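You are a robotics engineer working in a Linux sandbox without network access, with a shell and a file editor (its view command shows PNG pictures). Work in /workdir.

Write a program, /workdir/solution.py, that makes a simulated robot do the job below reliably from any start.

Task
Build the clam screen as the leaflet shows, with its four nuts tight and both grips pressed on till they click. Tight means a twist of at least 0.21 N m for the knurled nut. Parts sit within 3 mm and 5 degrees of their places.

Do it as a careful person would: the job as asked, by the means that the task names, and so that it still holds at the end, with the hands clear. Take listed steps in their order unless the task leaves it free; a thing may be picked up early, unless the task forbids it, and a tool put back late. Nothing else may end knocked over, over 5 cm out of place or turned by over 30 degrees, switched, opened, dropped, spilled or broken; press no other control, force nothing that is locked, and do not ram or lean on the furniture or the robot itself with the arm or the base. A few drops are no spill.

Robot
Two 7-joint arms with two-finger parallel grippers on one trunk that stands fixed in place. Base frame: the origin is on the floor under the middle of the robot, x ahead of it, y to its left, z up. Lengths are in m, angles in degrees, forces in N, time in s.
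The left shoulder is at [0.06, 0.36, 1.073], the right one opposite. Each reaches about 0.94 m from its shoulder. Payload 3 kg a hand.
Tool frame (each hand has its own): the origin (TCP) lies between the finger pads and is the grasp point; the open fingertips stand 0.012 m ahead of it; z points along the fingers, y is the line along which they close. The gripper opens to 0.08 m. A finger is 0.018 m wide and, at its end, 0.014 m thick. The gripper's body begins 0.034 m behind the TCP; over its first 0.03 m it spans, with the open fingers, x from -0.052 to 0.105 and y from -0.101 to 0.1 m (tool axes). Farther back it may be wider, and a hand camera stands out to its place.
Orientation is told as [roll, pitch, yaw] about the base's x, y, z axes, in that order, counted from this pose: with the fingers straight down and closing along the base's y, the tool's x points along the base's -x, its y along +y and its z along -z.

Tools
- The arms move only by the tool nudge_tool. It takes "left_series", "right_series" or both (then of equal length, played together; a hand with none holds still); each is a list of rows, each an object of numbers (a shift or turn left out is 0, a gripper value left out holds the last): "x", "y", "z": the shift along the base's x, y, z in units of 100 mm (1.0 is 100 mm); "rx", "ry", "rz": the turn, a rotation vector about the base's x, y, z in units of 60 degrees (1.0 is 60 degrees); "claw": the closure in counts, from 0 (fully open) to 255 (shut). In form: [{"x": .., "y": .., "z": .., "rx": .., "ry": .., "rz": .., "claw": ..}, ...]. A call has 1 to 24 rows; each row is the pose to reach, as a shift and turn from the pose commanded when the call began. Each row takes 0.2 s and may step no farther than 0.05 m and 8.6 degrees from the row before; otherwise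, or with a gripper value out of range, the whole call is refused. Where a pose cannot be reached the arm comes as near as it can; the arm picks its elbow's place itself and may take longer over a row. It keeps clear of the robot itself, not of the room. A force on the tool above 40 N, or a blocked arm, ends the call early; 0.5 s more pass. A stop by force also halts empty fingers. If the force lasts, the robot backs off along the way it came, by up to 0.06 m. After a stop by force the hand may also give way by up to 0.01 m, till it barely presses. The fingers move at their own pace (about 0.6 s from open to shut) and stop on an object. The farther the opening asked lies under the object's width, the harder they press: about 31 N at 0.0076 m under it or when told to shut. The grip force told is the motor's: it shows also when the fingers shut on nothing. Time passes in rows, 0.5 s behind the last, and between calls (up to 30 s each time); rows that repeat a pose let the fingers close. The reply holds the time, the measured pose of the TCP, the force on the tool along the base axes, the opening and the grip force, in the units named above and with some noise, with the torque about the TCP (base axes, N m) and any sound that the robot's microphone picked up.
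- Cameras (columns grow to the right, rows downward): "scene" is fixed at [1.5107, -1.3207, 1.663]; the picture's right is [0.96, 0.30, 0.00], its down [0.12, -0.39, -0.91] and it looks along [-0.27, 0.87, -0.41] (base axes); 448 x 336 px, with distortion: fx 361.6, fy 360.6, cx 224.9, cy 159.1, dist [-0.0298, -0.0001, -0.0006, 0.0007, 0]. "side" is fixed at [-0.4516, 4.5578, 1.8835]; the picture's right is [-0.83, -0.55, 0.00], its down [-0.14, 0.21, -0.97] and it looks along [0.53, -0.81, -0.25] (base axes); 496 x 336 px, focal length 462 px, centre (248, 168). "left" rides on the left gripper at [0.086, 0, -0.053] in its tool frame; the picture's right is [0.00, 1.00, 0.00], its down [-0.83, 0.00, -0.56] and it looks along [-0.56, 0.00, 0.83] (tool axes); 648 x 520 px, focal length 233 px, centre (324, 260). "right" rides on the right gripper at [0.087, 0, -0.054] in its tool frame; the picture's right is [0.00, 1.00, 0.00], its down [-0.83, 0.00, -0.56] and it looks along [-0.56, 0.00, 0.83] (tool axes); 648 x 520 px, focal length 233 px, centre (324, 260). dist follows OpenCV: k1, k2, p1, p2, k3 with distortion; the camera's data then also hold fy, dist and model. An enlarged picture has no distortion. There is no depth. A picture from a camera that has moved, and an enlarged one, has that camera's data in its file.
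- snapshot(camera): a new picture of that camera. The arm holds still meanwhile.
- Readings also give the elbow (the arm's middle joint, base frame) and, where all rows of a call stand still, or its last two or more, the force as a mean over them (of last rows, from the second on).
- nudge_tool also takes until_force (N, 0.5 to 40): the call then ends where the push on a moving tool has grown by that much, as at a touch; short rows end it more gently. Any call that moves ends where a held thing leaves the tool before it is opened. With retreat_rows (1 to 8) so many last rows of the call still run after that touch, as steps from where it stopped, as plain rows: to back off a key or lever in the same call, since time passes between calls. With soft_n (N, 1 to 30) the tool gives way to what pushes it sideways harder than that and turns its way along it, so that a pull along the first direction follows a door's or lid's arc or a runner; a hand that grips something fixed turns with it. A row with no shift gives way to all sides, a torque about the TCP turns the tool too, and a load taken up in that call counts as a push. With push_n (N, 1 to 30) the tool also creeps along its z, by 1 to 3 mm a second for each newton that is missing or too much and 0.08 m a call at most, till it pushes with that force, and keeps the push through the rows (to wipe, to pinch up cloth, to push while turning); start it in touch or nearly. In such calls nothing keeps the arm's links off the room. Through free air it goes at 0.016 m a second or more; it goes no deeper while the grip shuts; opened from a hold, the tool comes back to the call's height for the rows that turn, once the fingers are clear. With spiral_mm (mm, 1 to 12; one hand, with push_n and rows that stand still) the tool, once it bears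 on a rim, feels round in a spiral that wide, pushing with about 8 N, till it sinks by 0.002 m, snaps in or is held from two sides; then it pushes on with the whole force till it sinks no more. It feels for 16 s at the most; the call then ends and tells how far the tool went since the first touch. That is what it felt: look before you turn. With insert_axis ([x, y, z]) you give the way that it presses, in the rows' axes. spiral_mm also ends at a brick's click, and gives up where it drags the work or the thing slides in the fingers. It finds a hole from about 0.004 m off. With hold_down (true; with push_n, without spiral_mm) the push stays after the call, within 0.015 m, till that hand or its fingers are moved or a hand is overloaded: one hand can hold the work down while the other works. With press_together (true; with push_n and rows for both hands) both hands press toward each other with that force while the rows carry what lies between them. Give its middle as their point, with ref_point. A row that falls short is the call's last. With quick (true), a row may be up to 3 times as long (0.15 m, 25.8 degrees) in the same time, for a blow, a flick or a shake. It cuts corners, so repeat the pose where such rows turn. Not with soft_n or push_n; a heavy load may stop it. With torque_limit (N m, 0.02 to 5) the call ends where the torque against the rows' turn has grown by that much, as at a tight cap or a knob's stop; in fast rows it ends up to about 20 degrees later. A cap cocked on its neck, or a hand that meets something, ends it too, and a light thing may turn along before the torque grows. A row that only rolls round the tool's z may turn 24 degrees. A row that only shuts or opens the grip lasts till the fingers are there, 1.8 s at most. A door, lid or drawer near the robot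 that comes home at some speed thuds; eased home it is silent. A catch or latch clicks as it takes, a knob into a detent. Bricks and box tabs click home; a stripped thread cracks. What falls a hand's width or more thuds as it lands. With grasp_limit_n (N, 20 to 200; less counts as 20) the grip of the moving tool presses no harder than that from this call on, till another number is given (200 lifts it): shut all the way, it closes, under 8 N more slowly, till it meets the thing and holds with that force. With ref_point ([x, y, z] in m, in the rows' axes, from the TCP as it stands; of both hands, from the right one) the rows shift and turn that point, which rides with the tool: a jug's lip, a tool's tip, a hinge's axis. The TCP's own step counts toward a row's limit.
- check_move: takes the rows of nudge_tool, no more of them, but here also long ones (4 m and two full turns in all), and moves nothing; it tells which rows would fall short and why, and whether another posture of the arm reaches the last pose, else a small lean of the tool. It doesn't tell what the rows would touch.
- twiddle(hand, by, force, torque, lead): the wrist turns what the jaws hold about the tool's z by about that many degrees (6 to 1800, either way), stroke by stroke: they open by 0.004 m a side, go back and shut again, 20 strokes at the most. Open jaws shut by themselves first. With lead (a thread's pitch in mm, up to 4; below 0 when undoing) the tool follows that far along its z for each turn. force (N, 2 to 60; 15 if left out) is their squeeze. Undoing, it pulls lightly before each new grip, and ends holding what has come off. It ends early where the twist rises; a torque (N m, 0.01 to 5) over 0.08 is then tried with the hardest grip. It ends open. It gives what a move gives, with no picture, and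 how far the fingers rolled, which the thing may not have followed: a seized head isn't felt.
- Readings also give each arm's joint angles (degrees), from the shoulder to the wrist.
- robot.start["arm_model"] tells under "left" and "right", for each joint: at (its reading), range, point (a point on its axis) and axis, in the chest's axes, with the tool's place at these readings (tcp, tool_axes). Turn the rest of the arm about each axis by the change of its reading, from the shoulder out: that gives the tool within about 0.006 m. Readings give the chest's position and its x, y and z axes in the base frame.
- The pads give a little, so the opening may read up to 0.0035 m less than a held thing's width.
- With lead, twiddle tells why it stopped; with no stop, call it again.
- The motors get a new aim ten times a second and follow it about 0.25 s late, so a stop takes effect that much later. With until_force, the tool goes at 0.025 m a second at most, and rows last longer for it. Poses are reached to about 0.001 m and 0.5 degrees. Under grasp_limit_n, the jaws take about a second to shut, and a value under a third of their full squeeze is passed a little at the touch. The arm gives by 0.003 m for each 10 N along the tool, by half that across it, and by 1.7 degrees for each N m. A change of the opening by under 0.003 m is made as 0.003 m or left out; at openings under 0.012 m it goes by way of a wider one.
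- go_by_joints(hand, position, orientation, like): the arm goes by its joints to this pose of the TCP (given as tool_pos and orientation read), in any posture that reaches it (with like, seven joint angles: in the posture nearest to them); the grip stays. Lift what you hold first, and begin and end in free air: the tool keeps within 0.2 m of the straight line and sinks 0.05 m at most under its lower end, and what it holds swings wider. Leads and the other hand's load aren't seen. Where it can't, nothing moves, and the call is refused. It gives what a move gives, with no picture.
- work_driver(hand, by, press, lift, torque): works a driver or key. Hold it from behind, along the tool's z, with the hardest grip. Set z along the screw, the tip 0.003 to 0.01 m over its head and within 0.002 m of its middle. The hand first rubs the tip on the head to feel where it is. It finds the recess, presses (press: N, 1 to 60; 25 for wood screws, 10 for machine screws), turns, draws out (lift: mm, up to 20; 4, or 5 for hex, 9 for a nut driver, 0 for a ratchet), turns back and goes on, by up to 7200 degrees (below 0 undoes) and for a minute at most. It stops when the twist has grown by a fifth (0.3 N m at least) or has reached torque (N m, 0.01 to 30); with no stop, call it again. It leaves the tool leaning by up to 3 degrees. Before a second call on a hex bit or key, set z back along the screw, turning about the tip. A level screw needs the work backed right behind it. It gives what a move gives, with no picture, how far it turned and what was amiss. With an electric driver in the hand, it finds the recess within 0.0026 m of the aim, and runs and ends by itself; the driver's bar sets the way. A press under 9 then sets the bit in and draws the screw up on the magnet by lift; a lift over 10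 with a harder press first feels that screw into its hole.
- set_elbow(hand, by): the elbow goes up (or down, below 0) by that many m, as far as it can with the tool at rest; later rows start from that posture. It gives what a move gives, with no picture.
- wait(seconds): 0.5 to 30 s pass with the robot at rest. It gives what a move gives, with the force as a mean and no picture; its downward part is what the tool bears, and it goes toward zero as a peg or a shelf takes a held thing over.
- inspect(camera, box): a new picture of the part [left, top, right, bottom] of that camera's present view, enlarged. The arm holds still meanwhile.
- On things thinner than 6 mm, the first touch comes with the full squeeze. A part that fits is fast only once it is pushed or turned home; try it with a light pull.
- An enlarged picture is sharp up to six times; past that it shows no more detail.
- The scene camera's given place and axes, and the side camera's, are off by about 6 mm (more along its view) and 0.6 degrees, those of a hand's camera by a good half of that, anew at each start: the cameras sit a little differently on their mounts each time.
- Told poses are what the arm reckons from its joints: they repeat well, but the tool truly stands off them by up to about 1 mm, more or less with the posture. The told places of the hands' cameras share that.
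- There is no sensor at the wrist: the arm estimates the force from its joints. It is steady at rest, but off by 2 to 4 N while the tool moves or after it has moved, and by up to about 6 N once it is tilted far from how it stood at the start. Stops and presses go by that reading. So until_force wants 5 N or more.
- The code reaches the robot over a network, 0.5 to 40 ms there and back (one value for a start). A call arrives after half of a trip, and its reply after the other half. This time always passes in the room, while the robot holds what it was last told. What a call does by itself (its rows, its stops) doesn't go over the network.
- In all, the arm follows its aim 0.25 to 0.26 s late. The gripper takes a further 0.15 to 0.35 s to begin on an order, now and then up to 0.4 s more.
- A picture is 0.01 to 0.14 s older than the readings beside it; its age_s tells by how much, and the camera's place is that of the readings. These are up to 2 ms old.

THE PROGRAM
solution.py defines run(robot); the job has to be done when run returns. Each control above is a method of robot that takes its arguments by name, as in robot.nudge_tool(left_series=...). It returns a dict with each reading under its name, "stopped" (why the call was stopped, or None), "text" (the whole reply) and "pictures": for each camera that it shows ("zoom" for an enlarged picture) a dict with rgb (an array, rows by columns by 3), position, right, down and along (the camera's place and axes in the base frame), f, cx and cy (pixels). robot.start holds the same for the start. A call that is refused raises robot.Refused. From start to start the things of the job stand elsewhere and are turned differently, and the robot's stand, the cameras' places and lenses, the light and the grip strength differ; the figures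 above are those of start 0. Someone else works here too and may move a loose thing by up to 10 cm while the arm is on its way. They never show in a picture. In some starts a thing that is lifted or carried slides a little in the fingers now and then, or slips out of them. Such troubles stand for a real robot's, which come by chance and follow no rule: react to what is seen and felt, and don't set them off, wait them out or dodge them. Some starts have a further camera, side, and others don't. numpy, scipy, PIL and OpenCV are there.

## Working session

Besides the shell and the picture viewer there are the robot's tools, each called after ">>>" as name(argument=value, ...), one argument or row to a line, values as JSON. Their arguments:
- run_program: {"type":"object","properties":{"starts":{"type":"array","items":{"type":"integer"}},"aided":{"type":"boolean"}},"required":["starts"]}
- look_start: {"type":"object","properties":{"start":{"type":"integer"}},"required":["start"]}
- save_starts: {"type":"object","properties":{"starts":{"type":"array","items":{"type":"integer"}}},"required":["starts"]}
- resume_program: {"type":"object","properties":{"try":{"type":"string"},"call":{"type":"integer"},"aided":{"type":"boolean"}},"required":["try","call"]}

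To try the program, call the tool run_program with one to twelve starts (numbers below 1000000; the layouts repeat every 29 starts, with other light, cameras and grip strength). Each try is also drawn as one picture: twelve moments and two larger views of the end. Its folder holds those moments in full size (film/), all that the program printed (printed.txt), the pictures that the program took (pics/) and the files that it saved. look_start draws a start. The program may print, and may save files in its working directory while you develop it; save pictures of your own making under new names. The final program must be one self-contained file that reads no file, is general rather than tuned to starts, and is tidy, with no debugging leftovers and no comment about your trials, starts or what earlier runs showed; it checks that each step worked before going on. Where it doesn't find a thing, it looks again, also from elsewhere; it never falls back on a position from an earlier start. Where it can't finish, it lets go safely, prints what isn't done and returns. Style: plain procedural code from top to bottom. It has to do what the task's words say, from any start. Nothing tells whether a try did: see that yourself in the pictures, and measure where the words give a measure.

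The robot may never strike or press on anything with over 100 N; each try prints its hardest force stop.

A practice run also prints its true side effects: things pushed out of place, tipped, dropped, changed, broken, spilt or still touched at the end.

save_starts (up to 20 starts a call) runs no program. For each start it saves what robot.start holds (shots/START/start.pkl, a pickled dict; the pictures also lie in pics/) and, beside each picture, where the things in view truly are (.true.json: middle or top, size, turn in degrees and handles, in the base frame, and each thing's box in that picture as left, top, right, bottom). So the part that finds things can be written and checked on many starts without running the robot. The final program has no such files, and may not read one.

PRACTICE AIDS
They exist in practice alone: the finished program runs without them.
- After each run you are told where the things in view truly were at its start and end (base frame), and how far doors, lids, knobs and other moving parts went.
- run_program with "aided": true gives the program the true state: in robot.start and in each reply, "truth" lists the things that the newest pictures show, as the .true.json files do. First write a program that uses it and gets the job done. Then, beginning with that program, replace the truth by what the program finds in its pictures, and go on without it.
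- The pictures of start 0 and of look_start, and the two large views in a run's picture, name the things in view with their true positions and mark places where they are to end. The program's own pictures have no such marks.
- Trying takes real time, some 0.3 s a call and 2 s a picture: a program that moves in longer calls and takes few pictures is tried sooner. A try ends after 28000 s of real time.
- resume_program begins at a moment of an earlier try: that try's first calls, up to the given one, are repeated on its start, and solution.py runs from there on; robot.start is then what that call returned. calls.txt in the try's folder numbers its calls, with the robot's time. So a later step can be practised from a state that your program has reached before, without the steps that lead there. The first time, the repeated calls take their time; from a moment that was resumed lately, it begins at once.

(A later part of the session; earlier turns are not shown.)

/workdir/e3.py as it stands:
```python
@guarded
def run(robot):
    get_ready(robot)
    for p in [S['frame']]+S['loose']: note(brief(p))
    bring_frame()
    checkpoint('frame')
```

```bash
cd /workdir && wc -l src/*.py dev.py e3.py && cat src/00_head.py src/10_arm.py src/20_see.py
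```

```text
   31 src/00_head.py
  176 src/10_arm.py
   81 src/20_see.py
  138 src/30_chart.py
   91 src/40_fit.py
   92 src/50_find.py
  237 src/60_plan.py
  265 src/70_handle.py
   23 src/90_run.py
   32 dev.py
    6 e3.py
 1172 total
"""Builds the clam screen: notched strips, bars, clamp strips, nuts and grips, in that order."""
import math

import cv2
import numpy as np
from scipy import ndimage
from scipy.optimize import least_squares
from scipy.spatial.distance import cdist
from scipy.spatial.transform import Rotation

SIDE = {'left': 1, 'right': -1}
UP = np.array([0., 0., 1.])
TABLE = 0.720

# Length, width and height of the parts as they lie. A part's x runs along it, a grip's towards its bore.
SIZE = {'frame': (0.300, 0.194, 0.018), 'blue': (0.296, 0.022, 0.016), 'red': (0.296, 0.022, 0.009),
        'bar': (0.192, 0.012, 0.012), 'nut': (0.028, 0.028, 0.018), 'grip': (0.060, 0.025, 0.025)}
MATERIAL = {'frame': 'steel', 'blue': 'blue', 'red': 'red', 'bar': 'steel', 'nut': 'brass', 'grip': 'black'}
NEEDED = {'blue': 2, 'bar': 7, 'red': 2, 'nut': 4, 'grip': 2}

# Posts of the frame, from its middle: place, radius and height of the tip.
STUDS = [(u, v, 0.003, 0.050) for v in (-0.085, 0.085) for u in (0.135, -0.135)]
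PEGS = [(u, 0., 0.004, 0.033) for u in (0.138, -0.138)]

S = {}


class Trouble(Exception):
    """A step did not go as planned."""


# ---------------------------------------------------------------- geometry

def turn(vector):
    return Rotation.from_rotvec(vector).as_matrix()


def spin(yaw):
    return turn(UP * math.radians(yaw))


def heading(vector):
    return math.degrees(math.atan2(vector[1], vector[0]))


def towards(yaw):
    return spin(yaw)[:, 0]


def wrap(angle, period=360):
    return (angle + period / 2) % period - period / 2


def unit(vector):
    return vector / np.linalg.norm(vector, axis=-1, keepdims=True)


def at_height(point, z):
    return np.array([point[0], point[1], z])


def tool(side, pitch=0., roll=0.):
    """Tool axes with the camera towards the heading `side`; pitch lifts the camera, roll leans sideways."""
    return (spin(side) @ turn([math.radians(roll), 0, 0]) @ turn([0, -math.radians(pitch), 0])
            @ np.diag([1., -1., -1.]))


def bearing(hand, point):
    return heading([point[0] - 0.06, point[1] - 0.36 * SIDE[hand]])


def split(hand, point, axes):
    """Lean vector and camera heading of a pose, the heading unwrapped within the wrist's range."""
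    normal = np.cross(-UP, axes[:, 2])
    size = np.linalg.norm(normal)
    lean = normal / max(size, 1e-9) * math.atan2(size, -axes[2, 2])
    middle = bearing(hand, point) + 135 * SIDE[hand]
    return lean, middle + wrap(heading((turn(-lean) @ axes)[:, 0]) - middle)


# ---------------------------------------------------------------- arm model

def forward(hand, joints):
    start = S['robot'].start
    model = start['arm_model'][hand]
    axes = np.tile(np.eye(3), (len(joints), 1, 1))
    shift = np.tile(start['chest position'], (len(joints), 1))
    lines, points = [], []
    for j in range(7):
        line, point = unit(np.array(model['axis'][j])), np.array(model['point'][j])
        lines.append(axes @ line)
        points.append(axes @ point + shift)
        axes = axes @ turn(np.radians(joints[:, j] - model['at'][j])[:, None] * line)
        shift = points[-1] - axes @ point
    tcp = axes @ np.array(model['tcp']) + shift
    lines, points = np.stack(lines, 2), np.stack(points, 2)
    jacobian = np.concatenate([np.cross(lines, tcp[:, :, None] - points, axis=1), 0.2 * lines], 1)
    return tcp, axes @ np.array(model['tool_axes']).T, jacobian


def postures(hand, poses):
    """Joint angles for each pose, and the degrees left to the nearest limit (negative: out of reach)."""
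    goal, goal_axes = np.array([p for p, _ in poses]), np.array([r for _, r in poses])
    low, high = np.array(S['robot'].start['arm_model'][hand]['range'], float).T
    low[3] = 30
    rest = np.array([[-bearing(hand, p) * SIDE[hand], 25, 0, 105, 0, 45,
                      (split(hand, p, r)[1] - bearing(hand, p)) * SIDE[hand] - 180] for p, r in poses])
    joints = rest.copy()
    for i in range(60):
        tcp, axes, jacobian = forward(hand, joints)
        twist = Rotation.from_matrix(goal_axes @ axes.transpose(0, 2, 1)).as_rotvec()
        error = np.concatenate([goal - tcp, 0.2 * twist], 1)
        back = jacobian.transpose(0, 2, 1)
        inverse = back @ np.linalg.inv(jacobian @ back + 4e-4 * np.eye(6))
        inward = np.clip(low + 25 - joints, 0, None) - np.clip(joints - high + 25, 0, None)
        pull = np.radians((rest - joints) * [0, 0, 0.1, 0, 0.03, 0, 0] + 0.3 * inward)[:, :, None] * (i < 45)
        step = np.degrees(inverse @ (error[:, :, None] - jacobian @ pull) + pull)[:, :, 0]
        joints = np.clip(joints + step / np.maximum(1, np.abs(step).max(1, keepdims=True) / 12), low, high)
    miss = np.linalg.norm(error, axis=1)
    return joints, np.where(miss < 0.001, np.minimum(joints - low, high - joints).min(1), -1000 * miss)


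# ---------------------------------------------------------------- motion

def act(name, **arguments):
    reply = getattr(S['robot'], name)(**arguments)
    if 'left_tool_pos' in reply:
        S['reading'] = reply
    return reply


def reading(hand, name):
    return np.array(S['reading'][hand + '_' + name])


def pose(hand):
    axes = Rotation.from_euler('xyz', reading(hand, 'orientation'), degrees=True).as_matrix() @ tool(180)
    return reading(hand, 'tool_pos') - UP * S['sag'][hand], axes


def claw_for(width):
    return float(np.clip(255 * (1 - width / 0.08), 0, 255))


def play(series, width=None, **options):
    """Runs each hand through its poses, one a row; returns the reply of the last call."""
    for first in range(0, max(map(len, series.values())), 20):
        rows = {}
        for hand, poses in series.items():
            origin, start = S['aim'][hand]
            steps = [[*(point - origin) * 10, *Rotation.from_matrix(axes @ start.T).as_rotvec(degrees=True) / 60]
                     + ([] if width is None else [claw_for(width)]) for point, axes in poses[first:first + 20]]
            rows[hand + '_series'] = [dict(zip(('x', 'y', 'z', 'rx', 'ry', 'rz', 'claw'), map(float, s))) for s in steps]
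        reply = act('nudge_tool', **rows, **options)
        short = 'out of reach' in reply['text']
        yielded = reply['stopped'] or short or 'push_n' in options or 'soft_n' in options
        for hand, poses in series.items():
            S['aim'][hand] = pose(hand) if yielded else poses[first:first + 20][-1]
        if short:
            raise Trouble('an arm fell short')
        if reply['stopped']:
            break
    return reply


def path(hand, start, goal, step):
    (origin, origin_axes), (point, axes) = start, goal
    lean0, side0 = split(hand, origin, origin_axes)
    lean1, side1 = split(hand, point, axes)
    angle = abs(side1 - side0) + np.degrees(np.linalg.norm(lean1 - lean0))
    count = max(1, math.ceil(max(np.linalg.norm(point - origin) / step, angle / 8.4)))
    return [(origin + (point - origin) * t, turn(lean0 + (lean1 - lean0) * t) @ tool(side0 + (side1 - side0) * t))
            for t in np.arange(1, count + 1) / count]


def advance(hand, point=None, axes=None, width=None, step=0.04, **options):
    """Straight move; returns why it stopped early, or None."""
    point = S['aim'][hand][0] if point is None else np.array(point, float)
    poses = path(hand, S['aim'][hand], (point, S['aim'][hand][1] if axes is None else axes), step)
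    return play({hand: poses + poses[-1:]}, width, **options)['stopped']


def move(hand, *goal, **options):
    stopped = advance(hand, *goal, **options)
    if stopped:
        raise Trouble(stopped)


def set_jaws(hand, width):
    """Opens or shuts the fingers; returns the opening reached."""
    play({hand: [S['aim'][hand]] * 4}, width)
    return float(reading(hand, 'gripper_width'))


def repose(hand, point, axes):
    """Goes to a pose in free air by the joints, into the model's own posture."""
    joints = postures(hand, [(point, axes)])[0][0]
    angles = Rotation.from_matrix(axes @ tool(180).T).as_euler('xyz', degrees=True)
    try:
        act('go_by_joints', hand=hand, position=(point + UP * S['sag'][hand]).tolist(), orientation=angles.tolist(),
            like=joints.tolist())
    except S['robot'].Refused:
        return False
    S['aim'][hand] = pose(hand)
    return True


# ---------------------------------------------------------------- cameras

def mounted(view, error=None):
    """The view with its camera put right by the mount's error: a shift and a turn in its own axes, and a sag."""
    error = np.r_[S['mount'][view['hand']], S['sag'][view['hand']]] if error is None else error
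    told = np.stack([view['right'], view['down'], view['along']], 1)
    return dict(view, eye=view['position'] + told @ error[:3] - UP * error[6], axes=told @ turn(error[3:6]), layers={})


def project(view, points):
    local = (points - view['eye']) @ view['axes']
    return local[..., :2] / np.maximum(local[..., 2:], 1e-3) * view['f'] + [view['cx'], view['cy']]


def on_plane(view, pixels, z):
    flat = (np.asarray(pixels, float) - [view['cx'], view['cy']]) / view['f']
    ray = np.concatenate([flat, np.ones_like(flat[..., :1])], -1) @ view['axes'].T
    return view['eye'] + ray * (z - view['eye'][2]) / np.minimum(ray[..., 2:], -1e-6)


def sample(view, image, points):
    pixels = (project(view, points) - 0.5).astype(np.float32)
    return cv2.remap(image, pixels[..., 0], pixels[..., 1], cv2.INTER_LINEAR, borderMode=cv2.BORDER_REPLICATE)


def look(hand):
    picture = act('snapshot', camera=hand)['pictures'][hand]
    view = mounted(dict(picture, hand=hand, tool=pose(hand), width=float(reading(hand, 'gripper_width'))))
    keep(view)  #D
    return view


def enlarge(view, point, factor):
    """A new, enlarged picture round a point of the present view."""
    half = np.array([view['cx'], view['cy']]) / factor
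    middle = np.clip(project(view, point), half, 2 * factor * half - half)
    picture = act('inspect', camera=view['hand'], box=[float(x) for x in (*(middle - half), *(middle + half))])
    return mounted(dict(view, **picture['pictures']['zoom']))


def eye_pose(point, axes, distance, pixel=(324, 260)):
    """TCP pose that shows a point at the given pixel and distance."""
    camera = np.array([[0, -0.829, -0.559], [1, 0, 0], [0, -0.559, 0.829]])
    ray = camera @ unit(np.array([pixel[0] - 324, pixel[1] - 260, 233.]))
    return point - axes @ (np.array([0.0865, 0, -0.054]) + ray * distance), axes


def hole_at(view, guess, span, radius=0.0037):
    """Middle of the dark hole within `span` of the guess, on the guess's level, or None."""
    ticks = np.arange(-span - 0.008, span + 0.0081, 0.00025)
    grid = guess + np.stack(np.broadcast_arrays(ticks[:, None], ticks[None], 0.), -1)
    image = view['rgb'].max(2).astype(np.float32)
    patch = sample(view, image, grid)
    reach = np.hypot(*np.mgrid[-28:29, -28:29]) * 0.00025
    core, rim = (cv2.filter2D(patch, -1, k / k.sum()) for k in
                 (reach < radius - 0.0003, (reach > radius + 0.0007) & (reach < 0.007)))
    depth = (1 - core / np.maximum(rim, 1))[32:-32, 32:-32]
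    if depth.max() < 0.3:
        return None
    middle = grid[32:-32, 32:-32].reshape(-1, 3)[depth.argmax()]
    spokes = np.array([towards(a) for a in np.arange(32) * 11.25])
    radii, each = np.arange(0.001, 0.0071, 0.0001), np.arange(32)
    terms = np.c_[spokes[:, :2], np.ones(32)]
    for _ in range(3):
        profile = sample(view, image, middle + spokes[:, None] * radii[:, None])
        level = (np.median(profile[:, -12:], axis=1) + np.percentile(profile[:, :15], 30)) / 2
        dark = profile < level[:, None]
        good = dark.any(1) & ~dark[:, -1]
        if good.sum() < 20:
            return None
        last = np.minimum(len(radii) - 1 - dark[:, ::-1].argmax(1), len(radii) - 2)
        rise = np.maximum(profile[each, last + 1] - profile[each, last], 1e-3)
        edge, weight = radii[last] + 0.0001 * (level - profile[each, last]) / rise, good * 1.
        for _ in range(4):
            circle = np.linalg.lstsq(terms * weight[:, None], edge * weight, rcond=None)[0]
            miss = edge - terms @ circle
            weight = good / np.sqrt(1 + (miss / 0.0002) ** 4)
        middle = middle + [circle[0], circle[1], 0]
    return middle if abs(circle[2] - radius + 0.0002) < 0.0009 and np.median(np.abs(miss)) < 0.0003 else None
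```

```bash
cd /workdir && cat src/30_chart.py src/40_fit.py src/50_find.py
```

```text
# ---------------------------------------------------------------- colours and the chart of the table

CELL = 0.002
GRID = np.stack(np.meshgrid(np.arange(0.44, 1.06, CELL), np.arange(-0.66, 0.66, CELL), [0.], indexing='ij'), -1)[:, :, 0]


def cell_of(points):
    index = np.rint((np.asarray(points)[..., :2] - GRID[0, 0, :2]) / CELL).astype(int)
    return np.clip(index[..., 0], 0, GRID.shape[0] - 1), np.clip(index[..., 1], 0, GRID.shape[1] - 1)


def raw_tones(rgb):
    red, green, blue = np.log(rgb.astype(np.float32) + 4).transpose(2, 0, 1)
    return np.stack([red - green, blue - (red + green) / 2, (red + green + blue) / 3], -1)


def learn_table(view):
    """Notes the table's own colour as this camera shows it."""
    tones = sample(view, raw_tones(view['rgb']), GRID[80:250:2, 80:-80:2] + UP * TABLE).reshape(-1, 3)
    usual = np.median(tones, 0)
    for _ in range(3):
        usual = np.median(tones[np.abs(tones - usual)[:, :2].max(1) < 0.06], 0)
    S['usual'][view['hand']] = usual


def in_sight(view, points):
    """Which points lie in the picture and aren't hidden by the hand or by the view's `hidden` shapes."""
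    origin, axes = view['tool']
    free = np.zeros(view['rgb'].shape[:2], np.uint8)
    free[2:-2, 2:-2] = 1
    half = view['width'] / 2
    shapes = [[(x, sign * (half + y), z) for x in (-0.013, 0.013) for y, z in
               ((-0.004, 0.017), (0.017, 0.017), (-0.004, -0.02), (0.034, -0.036), (0.004, -0.036))] for sign in (1, -1)]
    shapes.append([(x, y, z) for x in (-0.06, 0.033) for y in (-0.11, 0.11) for z in (-0.029, -0.05)])
    for shape in [origin + np.array(shape) @ axes.T for shape in shapes] + view.get('hidden', []):
        outline = project(view, shape)
        cv2.fillConvexPoly(free, cv2.convexHull(np.clip(outline, -2e4, 2e4).astype(np.int32)), 0)
    return (sample(view, free, points) > 0) & ((points - view['eye']) @ view['along'] > 0.01)


def ramp(value, low, high):
    return np.clip((value - low) / (high - low), 0, 1)


def paint(tone, name):
    """How much the tones look like a material, from 0 to 1."""
    red, cool, light = tone[..., 0], tone[..., 1], tone[..., 2]
    if name == 'red':
        return ramp(red, 0.45, 0.8)
    if name == 'blue':
        return ramp(cool, 0.6, 0.9) * ramp(-red, 0.25, 0.45)
    if name == 'brass':
        return ramp(-cool - 0.8 * np.maximum(red - 0.15, 0), 0.15, 0.4)
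    plain = ramp(np.abs(red), 0.35, 0.2)
    if name == 'black':
        return ramp(-light, 0.6, 0.9) * plain * ramp(cool, -0.1, 0.0)
    if name == 'steel':
        return ramp(cool, 0.02, 0.1) * ramp(cool, 0.6, 0.45) * plain * ramp(light, -1.0, -0.65)
    return ramp(np.hypot(red, cool), 0.09, 0.05) * ramp(light, -1.0, -0.7)


def chart(views, z, *materials):
    """Where the materials show on the level z, each cell taken mostly from the steepest view."""
    points = GRID + UP * z
    total, weights = 0, 1e-9
    for view in views:
        weight = in_sight(view, points) * unit(view['eye'] - points)[..., 2] ** 20
        total = total + sample(view, layer(view, materials), points) * weight
        weights = weights + weight
    return (total / weights).astype(np.float32)


def layer(view, materials):
    if materials not in view['layers']:
        tone = raw_tones(view['rgb']) - S['usual'][view['hand']]
        view['layers'][materials] = np.max([paint(tone, name) for name in materials], 0)
    return view['layers'][materials]


def table_top(views):
    """Distance of each cell from the table's rim, zero off the table."""
    labels, count = ndimage.label(ndimage.binary_opening(chart(views, TABLE, 'table') > 0.5, iterations=3))
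    large = np.isin(labels, 1 + np.flatnonzero(np.bincount(labels.ravel())[1:] > 3000))
    hull = cv2.convexHull(cv2.findNonZero(large.astype(np.uint8)))
    return ndimage.distance_transform_edt(cv2.fillConvexPoly(np.zeros(large.shape, np.uint8), hull, 1)) * CELL


def matches(image, around, shape, radius, count, least, allowed):
    """Places (x, y, yaw, score) where `image` fills a shape and `around` leaves the zones round it empty.

    shape(along, across) gives the zones, the filled one first, from the distances to its middle.
    """
    size = int(radius / CELL) + 1
    x, y = np.mgrid[-size:size + 1, -size:size + 1] * CELL
    rows, columns = np.nonzero(image > 0.5)
    found = []
    if not len(rows):
        return found
    window = np.s_[max(0, rows.min() - size):rows.max() + size, max(0, columns.min() - size):columns.max() + size]
    best, angles = np.full(image[window].shape, -1.), np.zeros(image[window].shape)
    for yaw in np.arange(0, 180, 180 / size):
        cos, sin, _ = towards(yaw)
        zones = shape(np.abs(x * cos + y * sin), np.abs(y * cos - x * sin))
        means = [cv2.filter2D(source[window], -1, zone / zone.sum(), borderType=cv2.BORDER_CONSTANT)
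                 for source, zone in zip((image, around, around), zones)]
        score = means[0] - np.max(means[1:], 0)
        angles[score > best] = yaw
        best = np.maximum(best, score)
    best[~allowed[window]] = -1
    while len(found) < count and best.max() > least:
        cell = np.unravel_index(best.argmax(), best.shape)
        found.append((*GRID[window][cell][:2], angles[cell], best[cell]))
        along, across, _ = np.abs((GRID[window] - GRID[window][cell]) @ spin(angles[cell])).transpose(2, 0, 1)
        same_way = np.abs(wrap(angles - angles[cell], 180)) < 20
        best[shape(along / 1.6, across / 1.6)[0] & same_way | shape(along * 1.5, across)[0]] = -1
    return found


def oblong(length, width, gap, ends=False):
    def zones(along, across):
        along, across = along - length / 2, across - width / 2
        core, beyond = (along < 0) & (across < 0), np.maximum(along, across) < gap
        if ends:
            return core, beyond & (across > 0.002) & (along < 0), beyond & (along > 0.003) & (across < 0)
        return core, beyond & ~core
    return zones


def ring(along, across):
    off = np.abs(np.maximum(along - 0.138, across - 0.085))
    return off < 0.01, (off > 0.013) & (off < 0.025)


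def disc(radius):
    size = int(radius / CELL)
    return (np.hypot(*np.mgrid[-size:size + 1, -size:size + 1]) * CELL <= radius).astype(np.uint8)


# ---------------------------------------------------------------- fitting outlines

def make_part(kind, x, y, z, yaw):
    return dict(kind=kind, at=np.array([x, y, z]), axes=spin(yaw))


def placed(part, points):
    return part['at'] + np.asarray(points) @ part['axes'].T


def corners(part):
    return placed(part, (np.indices((2, 2, 2)).reshape(3, -1).T - 0.5) * SIZE[part['kind']])


def rim_of(kind):
    """Points on a part's outline: x, y, the outward direction, and the outline's lowest and highest z."""
    length, width, height = SIZE[kind]
    if kind == 'nut':
        return np.array([[*towards(a)[:2] * 0.0135, *towards(a)[:2], -0.009, 0.009] for a in range(0, 360, 15)])
    if kind == 'frame':
        rows = [(u, 0.085 + s * 0.0113, 0, s) for u in np.arange(0.008, 0.121, 0.016) for s in (1, -1)]
        rows += [(0.138 + s * 0.0113, v, s, 0) for v in np.arange(0.012, 0.065, 0.01) for s in (1, -1)]
        levels = 0.009, 0.009
    elif kind == 'bar':
        rows = [(u, 0.005, 0, 1) for u in np.arange(0.004, 0.07, 0.008)] + [(0.0955, 0.0007, 1, 0)]
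        levels = 0.001, 0.001
    elif kind == 'grip':
        girth = lambda u: np.interp(u, (-0.026, -0.015, 0.003), (0.012, 0.0125, 0.011))
        rows = [(u, s * girth(u), 0, s) for u in np.arange(-0.023, 0.027, 0.004) for s in (1, -1)]
        rows += [(-0.03, v, -1, 0) for v in (-0.002, 0.002)] + [(0.03, v, 1, 0) for v in (-0.007, 0.007)]
        return np.array([[*row, -0.007 * abs(row[2]), 0.007 * abs(row[2])] for row in rows])
    else:
        along = [0.0165 + 0.033 * i + d for i in range(3) for d in (-0.005, 0.005)] + [0.112, 0.122, 0.132, 0.142]
        rows = [(u, width / 2, 0, 1) for u in along] + [(length / 2, v, 1, 0) for v in (0.002, 0.007)]
        levels = -height / 2 + 0.002 * (kind == 'red'), height / 2
    return np.array([(a * x, b * y, a * nx, b * ny, *levels) for x, y, nx, ny in rows for a in (1, -1) for b in (1, -1)])


def edge_marks(view, image, part, rim, span):
    """The picture's edges near the outline: outline points, edge points, normals of their sight planes, grain."""
    eye = (view['eye'] - part['at']) @ part['axes']
    facing = ((eye[:2] - rim[:, :2]) * rim[:, 2:4]).sum(1) > 0
    local = np.c_[rim[:, :2], np.where(facing, rim[:, 4], rim[:, 5])]
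    points, outward = placed(part, local), rim[:, 2:4] @ part['axes'][:, :2].T
    tangent = np.cross(part['axes'][:, 2], outward)
    normal = unit(np.cross(tangent, points - view['eye']))
    normal *= np.sign((normal * outward).sum(1))[:, None]
    grain = np.abs((points - view['eye']) @ view['along']) / view['f']
    offsets = np.linspace(-1, 1, 61) * (span + 4 * grain[:, None])
    probes = points[:, None] + normal[:, None] * offsets[..., None]
    profile = np.mean([sample(view, image, probes + tangent[:, None] * d) for d in np.linspace(-0.002, 0.002, 5)], 0)
    drop = ndimage.gaussian_filter1d(-np.gradient(profile, axis=1), 2, axis=1)
    best = (drop * (1 - 0.3 * np.linspace(-1, 1, 61) ** 2))[:, 5:-5].argmax(1) + 5
    near = np.abs(offsets - np.take_along_axis(offsets, best[:, None], 1)) < np.maximum(2.5 * grain, span / 5)[:, None]
    mass = np.maximum(drop, 0) * near
    edge = (mass * offsets).sum(1) / (mass.sum(1) + 1e-6)
    visible = in_sight(view, probes[:, ::10]).all(1)
    return local[visible], (points + normal * edge[:, None])[visible], normal[visible], grain[visible], mass.sum(1)[visible]


def fit(views, part, span, loose=(0.0005, 0.2), rims=None):
    """The part moved onto its outline in the views, with the share of the outline that was seen.

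    `loose` tells how far its height (m) and its tilt (degrees) may be off.
    """
    rims = rims or [(rim_of(part['kind']), (MATERIAL[part['kind']],))]
    layers = [(view, layer(view, materials), rim) for view in views for rim, materials in rims]
    doubt = np.array([0.02, 0.02, loose[0], 1e-4, math.radians(loose[1]), 1e-4 if part['kind'] == 'nut' else 0.2, 2e-4])
    total = np.zeros(7)
    for reach in (span, span, span / 2, 0.0015, 0.0015):
        marks = [edge_marks(view, image, part, rim, reach) for view, image, rim in layers]
        local, edge, normal, grain, mass = (np.concatenate(column) for column in zip(*marks))
        if len(local) < 6:
            return dict(part, seen=0., miss=1., doubt=doubt)
        gap = ((edge - placed(part, local)) * normal).sum(1)
        normal = normal @ part['axes']
        terms = np.c_[normal, np.cross(local, normal), grain / 0.001]
        noise = 0.00015 + 0.4 * grain
        trust = ramp(mass, 0.2, 0.5) / noise ** 2
        step = np.zeros(7)
        for scale in np.geomspace(reach + 0.001, 0.0003, 8):
            weight = trust / (1 + ((gap - terms @ step) / (scale + noise)) ** 2) ** 2
            matrix = terms.T @ (terms * weight[:, None]) + np.diag(doubt ** -2)
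            step = np.linalg.solve(matrix, terms.T @ (gap * weight) - np.r_[total[:6], 0] / doubt ** 2)
        total += step
        part = dict(part, at=placed(part, step[:3]), axes=part['axes'] @ turn(step[3:6]))
    miss = np.abs(gap - terms @ step) / noise
    return dict(part, seen=float(np.mean((miss < 2) & (mass > 0.3))), miss=float(np.mean(np.minimum(miss, 2) ** 2)),
                doubt=np.sqrt(np.diag(np.linalg.inv(matrix))))


# ---------------------------------------------------------------- finding the parts

def find_nuts(views, on_table):
    brass = chart(views, 0.731, 'brass')
    spots = matches(brass, brass, lambda a, b: (np.hypot(a, b) < 0.012, np.abs(np.hypot(a, b) - 0.021) < 0.003),
                    0.025, 8, 0.4, on_table)
    return [fit(views, make_part('nut', x, y, 0.729, 0), 0.006, (0.003, 0.1)) for x, y, _, _ in spots]


def fit_grip(views, grip, span):
    """Fits a grip both ways round and keeps the better one."""
    both = [fit(views, dict(grip, axes=grip['axes'] @ spin(yaw)), span, (0.001, 0.5)) for yaw in (0, 180)]
    return dict(min(both, key=lambda part: part['miss']), other=max(p['miss'] for p in both))


def find_grips(views, on_table):
    black = chart(views, 0.732, 'black') * np.where(on_table, 1, 0.5).astype(np.float32)
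    solid = np.maximum(black, chart(views, 0.74, 'red', 'blue') * on_table)
    spots = matches(black, solid, oblong(0.058, 0.02, 0.012, True), 0.048, 4, 0.45, on_table)
    return [dict(fit_grip(views, make_part('grip', x, y, 0.732, yaw), 0.005), score=score) for x, y, yaw, score in spots]


def find_strips(views, on_table, kind):
    image = chart(views, 0.738, kind) * on_table
    spots = matches(image, image, oblong(0.296, 0.018, 0.012), 0.162, 2, 0.4, on_table)
    return [fit(views, make_part(kind, x, y, 0.736, yaw), 0.012, (0.02, 5)) for x, y, yaw, _ in spots]


def find_bars(views, on_table):
    steel = chart(views, 0.738, 'steel')
    thin = steel - cv2.morphologyEx(steel, cv2.MORPH_OPEN, disc(0.009))
    spots = matches(thin, thin, oblong(0.19, 0.008, 0.008), 0.105, 9, 0.42, on_table)
    return [fit(views, make_part('bar', x, y, 0.738, yaw), 0.008, (0.02, 5)) for x, y, yaw, _ in spots]


def frame_rims():
    """Outline of the frame with what has been built on it."""
    rim = rim_of('frame')
    rims = []
    for v in (-0.085, 0.085):
        layers = [seat for seat in S['built'] if seat['kind'] in ('blue', 'red') and seat['at'][1] * v > 0]
        if layers:
            strip = rim_of('blue') + [0, v, 0, 0, 0.017, 0.017 + 0.009 * (len(layers) - 1)]
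            rims.append((strip, ('blue', 'red')))
            rim = rim[(rim[:, 3] == 0) | (rim[:, 1] * v < 0)]
    return rims + [(rim, ('steel',))]


def find_frame(views):
    image = chart(views, 0.74, 'steel', 'blue', 'red')
    for x, y, yaw, _ in matches(image, image, ring, 0.2, 1, 0.3, S['top'] > 0.03):
        before = heading(S['frame']['axes'][:, 0]) if 'frame' in S else 90
        frame = fit(views, make_part('frame', x, y, 0.729, before + wrap(yaw - before, 180)), 0.008, rims=frame_rims())
        if frame['seen'] > 0.4:
            return frame
    raise Trouble('the frame is not in sight')


def on_frame(seat, frame=None):
    frame = frame or S['frame']
    return dict(seat, at=placed(frame, seat['at']), axes=frame['axes'] @ seat['axes'])


def footprint(part, margin):
    local = np.abs((GRID - at_height(part['at'], 0)) @ spin(heading(part['axes'][:, 0])))
    return (local[..., 0] < SIZE[part['kind']][0] / 2 + margin) & (local[..., 1] < SIZE[part['kind']][1] / 2 + margin)


def take_stock(views):
    """Finds the frame, the loose parts and what else stands on the table."""
    S['frame'] = find_frame(views)
    views = [dict(view, hidden=[corners(on_frame(seat)) for seat in S['built']]) for view in views]
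    on_table = S['top'] > 0
    finders = {'blue': lambda: find_strips(views, on_table, 'blue'), 'red': lambda: find_strips(views, on_table, 'red'),
               'bar': lambda: find_bars(views, S['top'] > 0.025), 'nut': lambda: find_nuts(views, on_table),
               'grip': lambda: find_grips(views, on_table)}
    S['loose'] = []
    for kind, finder in finders.items():
        missing = NEEDED[kind] - sum(seat['kind'] == kind for seat in S['built'])
        kept = []
        for part in sorted(finder() if missing else [], key=lambda part: -part['seen'] - part.get('score', 0)):
            if part['seen'] > 0.35 and all(np.linalg.norm(part['at'] - other['at']) > 0.01 for other in kept):
                kept.append(part)
        S['loose'] += kept[:missing]
    racks = chart(views, 0.73, 'black') * (S['top'] > 0.006) > 0.5
    for part in [S['frame']] + [part for part in S['loose'] if part['kind'] == 'grip']:
        racks &= ~footprint(part, 0.006)
    bare = chart(views, TABLE, 'table', 'red', 'blue', 'black')
    tall = cv2.morphologyEx(((bare < 0.5) & (GRID[..., 0] > 0.85)).astype(np.uint8), cv2.MORPH_OPEN, disc(0.025)) > 0
    S['ground'] = np.where(tall & ~footprint(S['frame'], 0.01), 0.95, np.where(ndimage.binary_opening(racks), 0.732, TABLE))
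```

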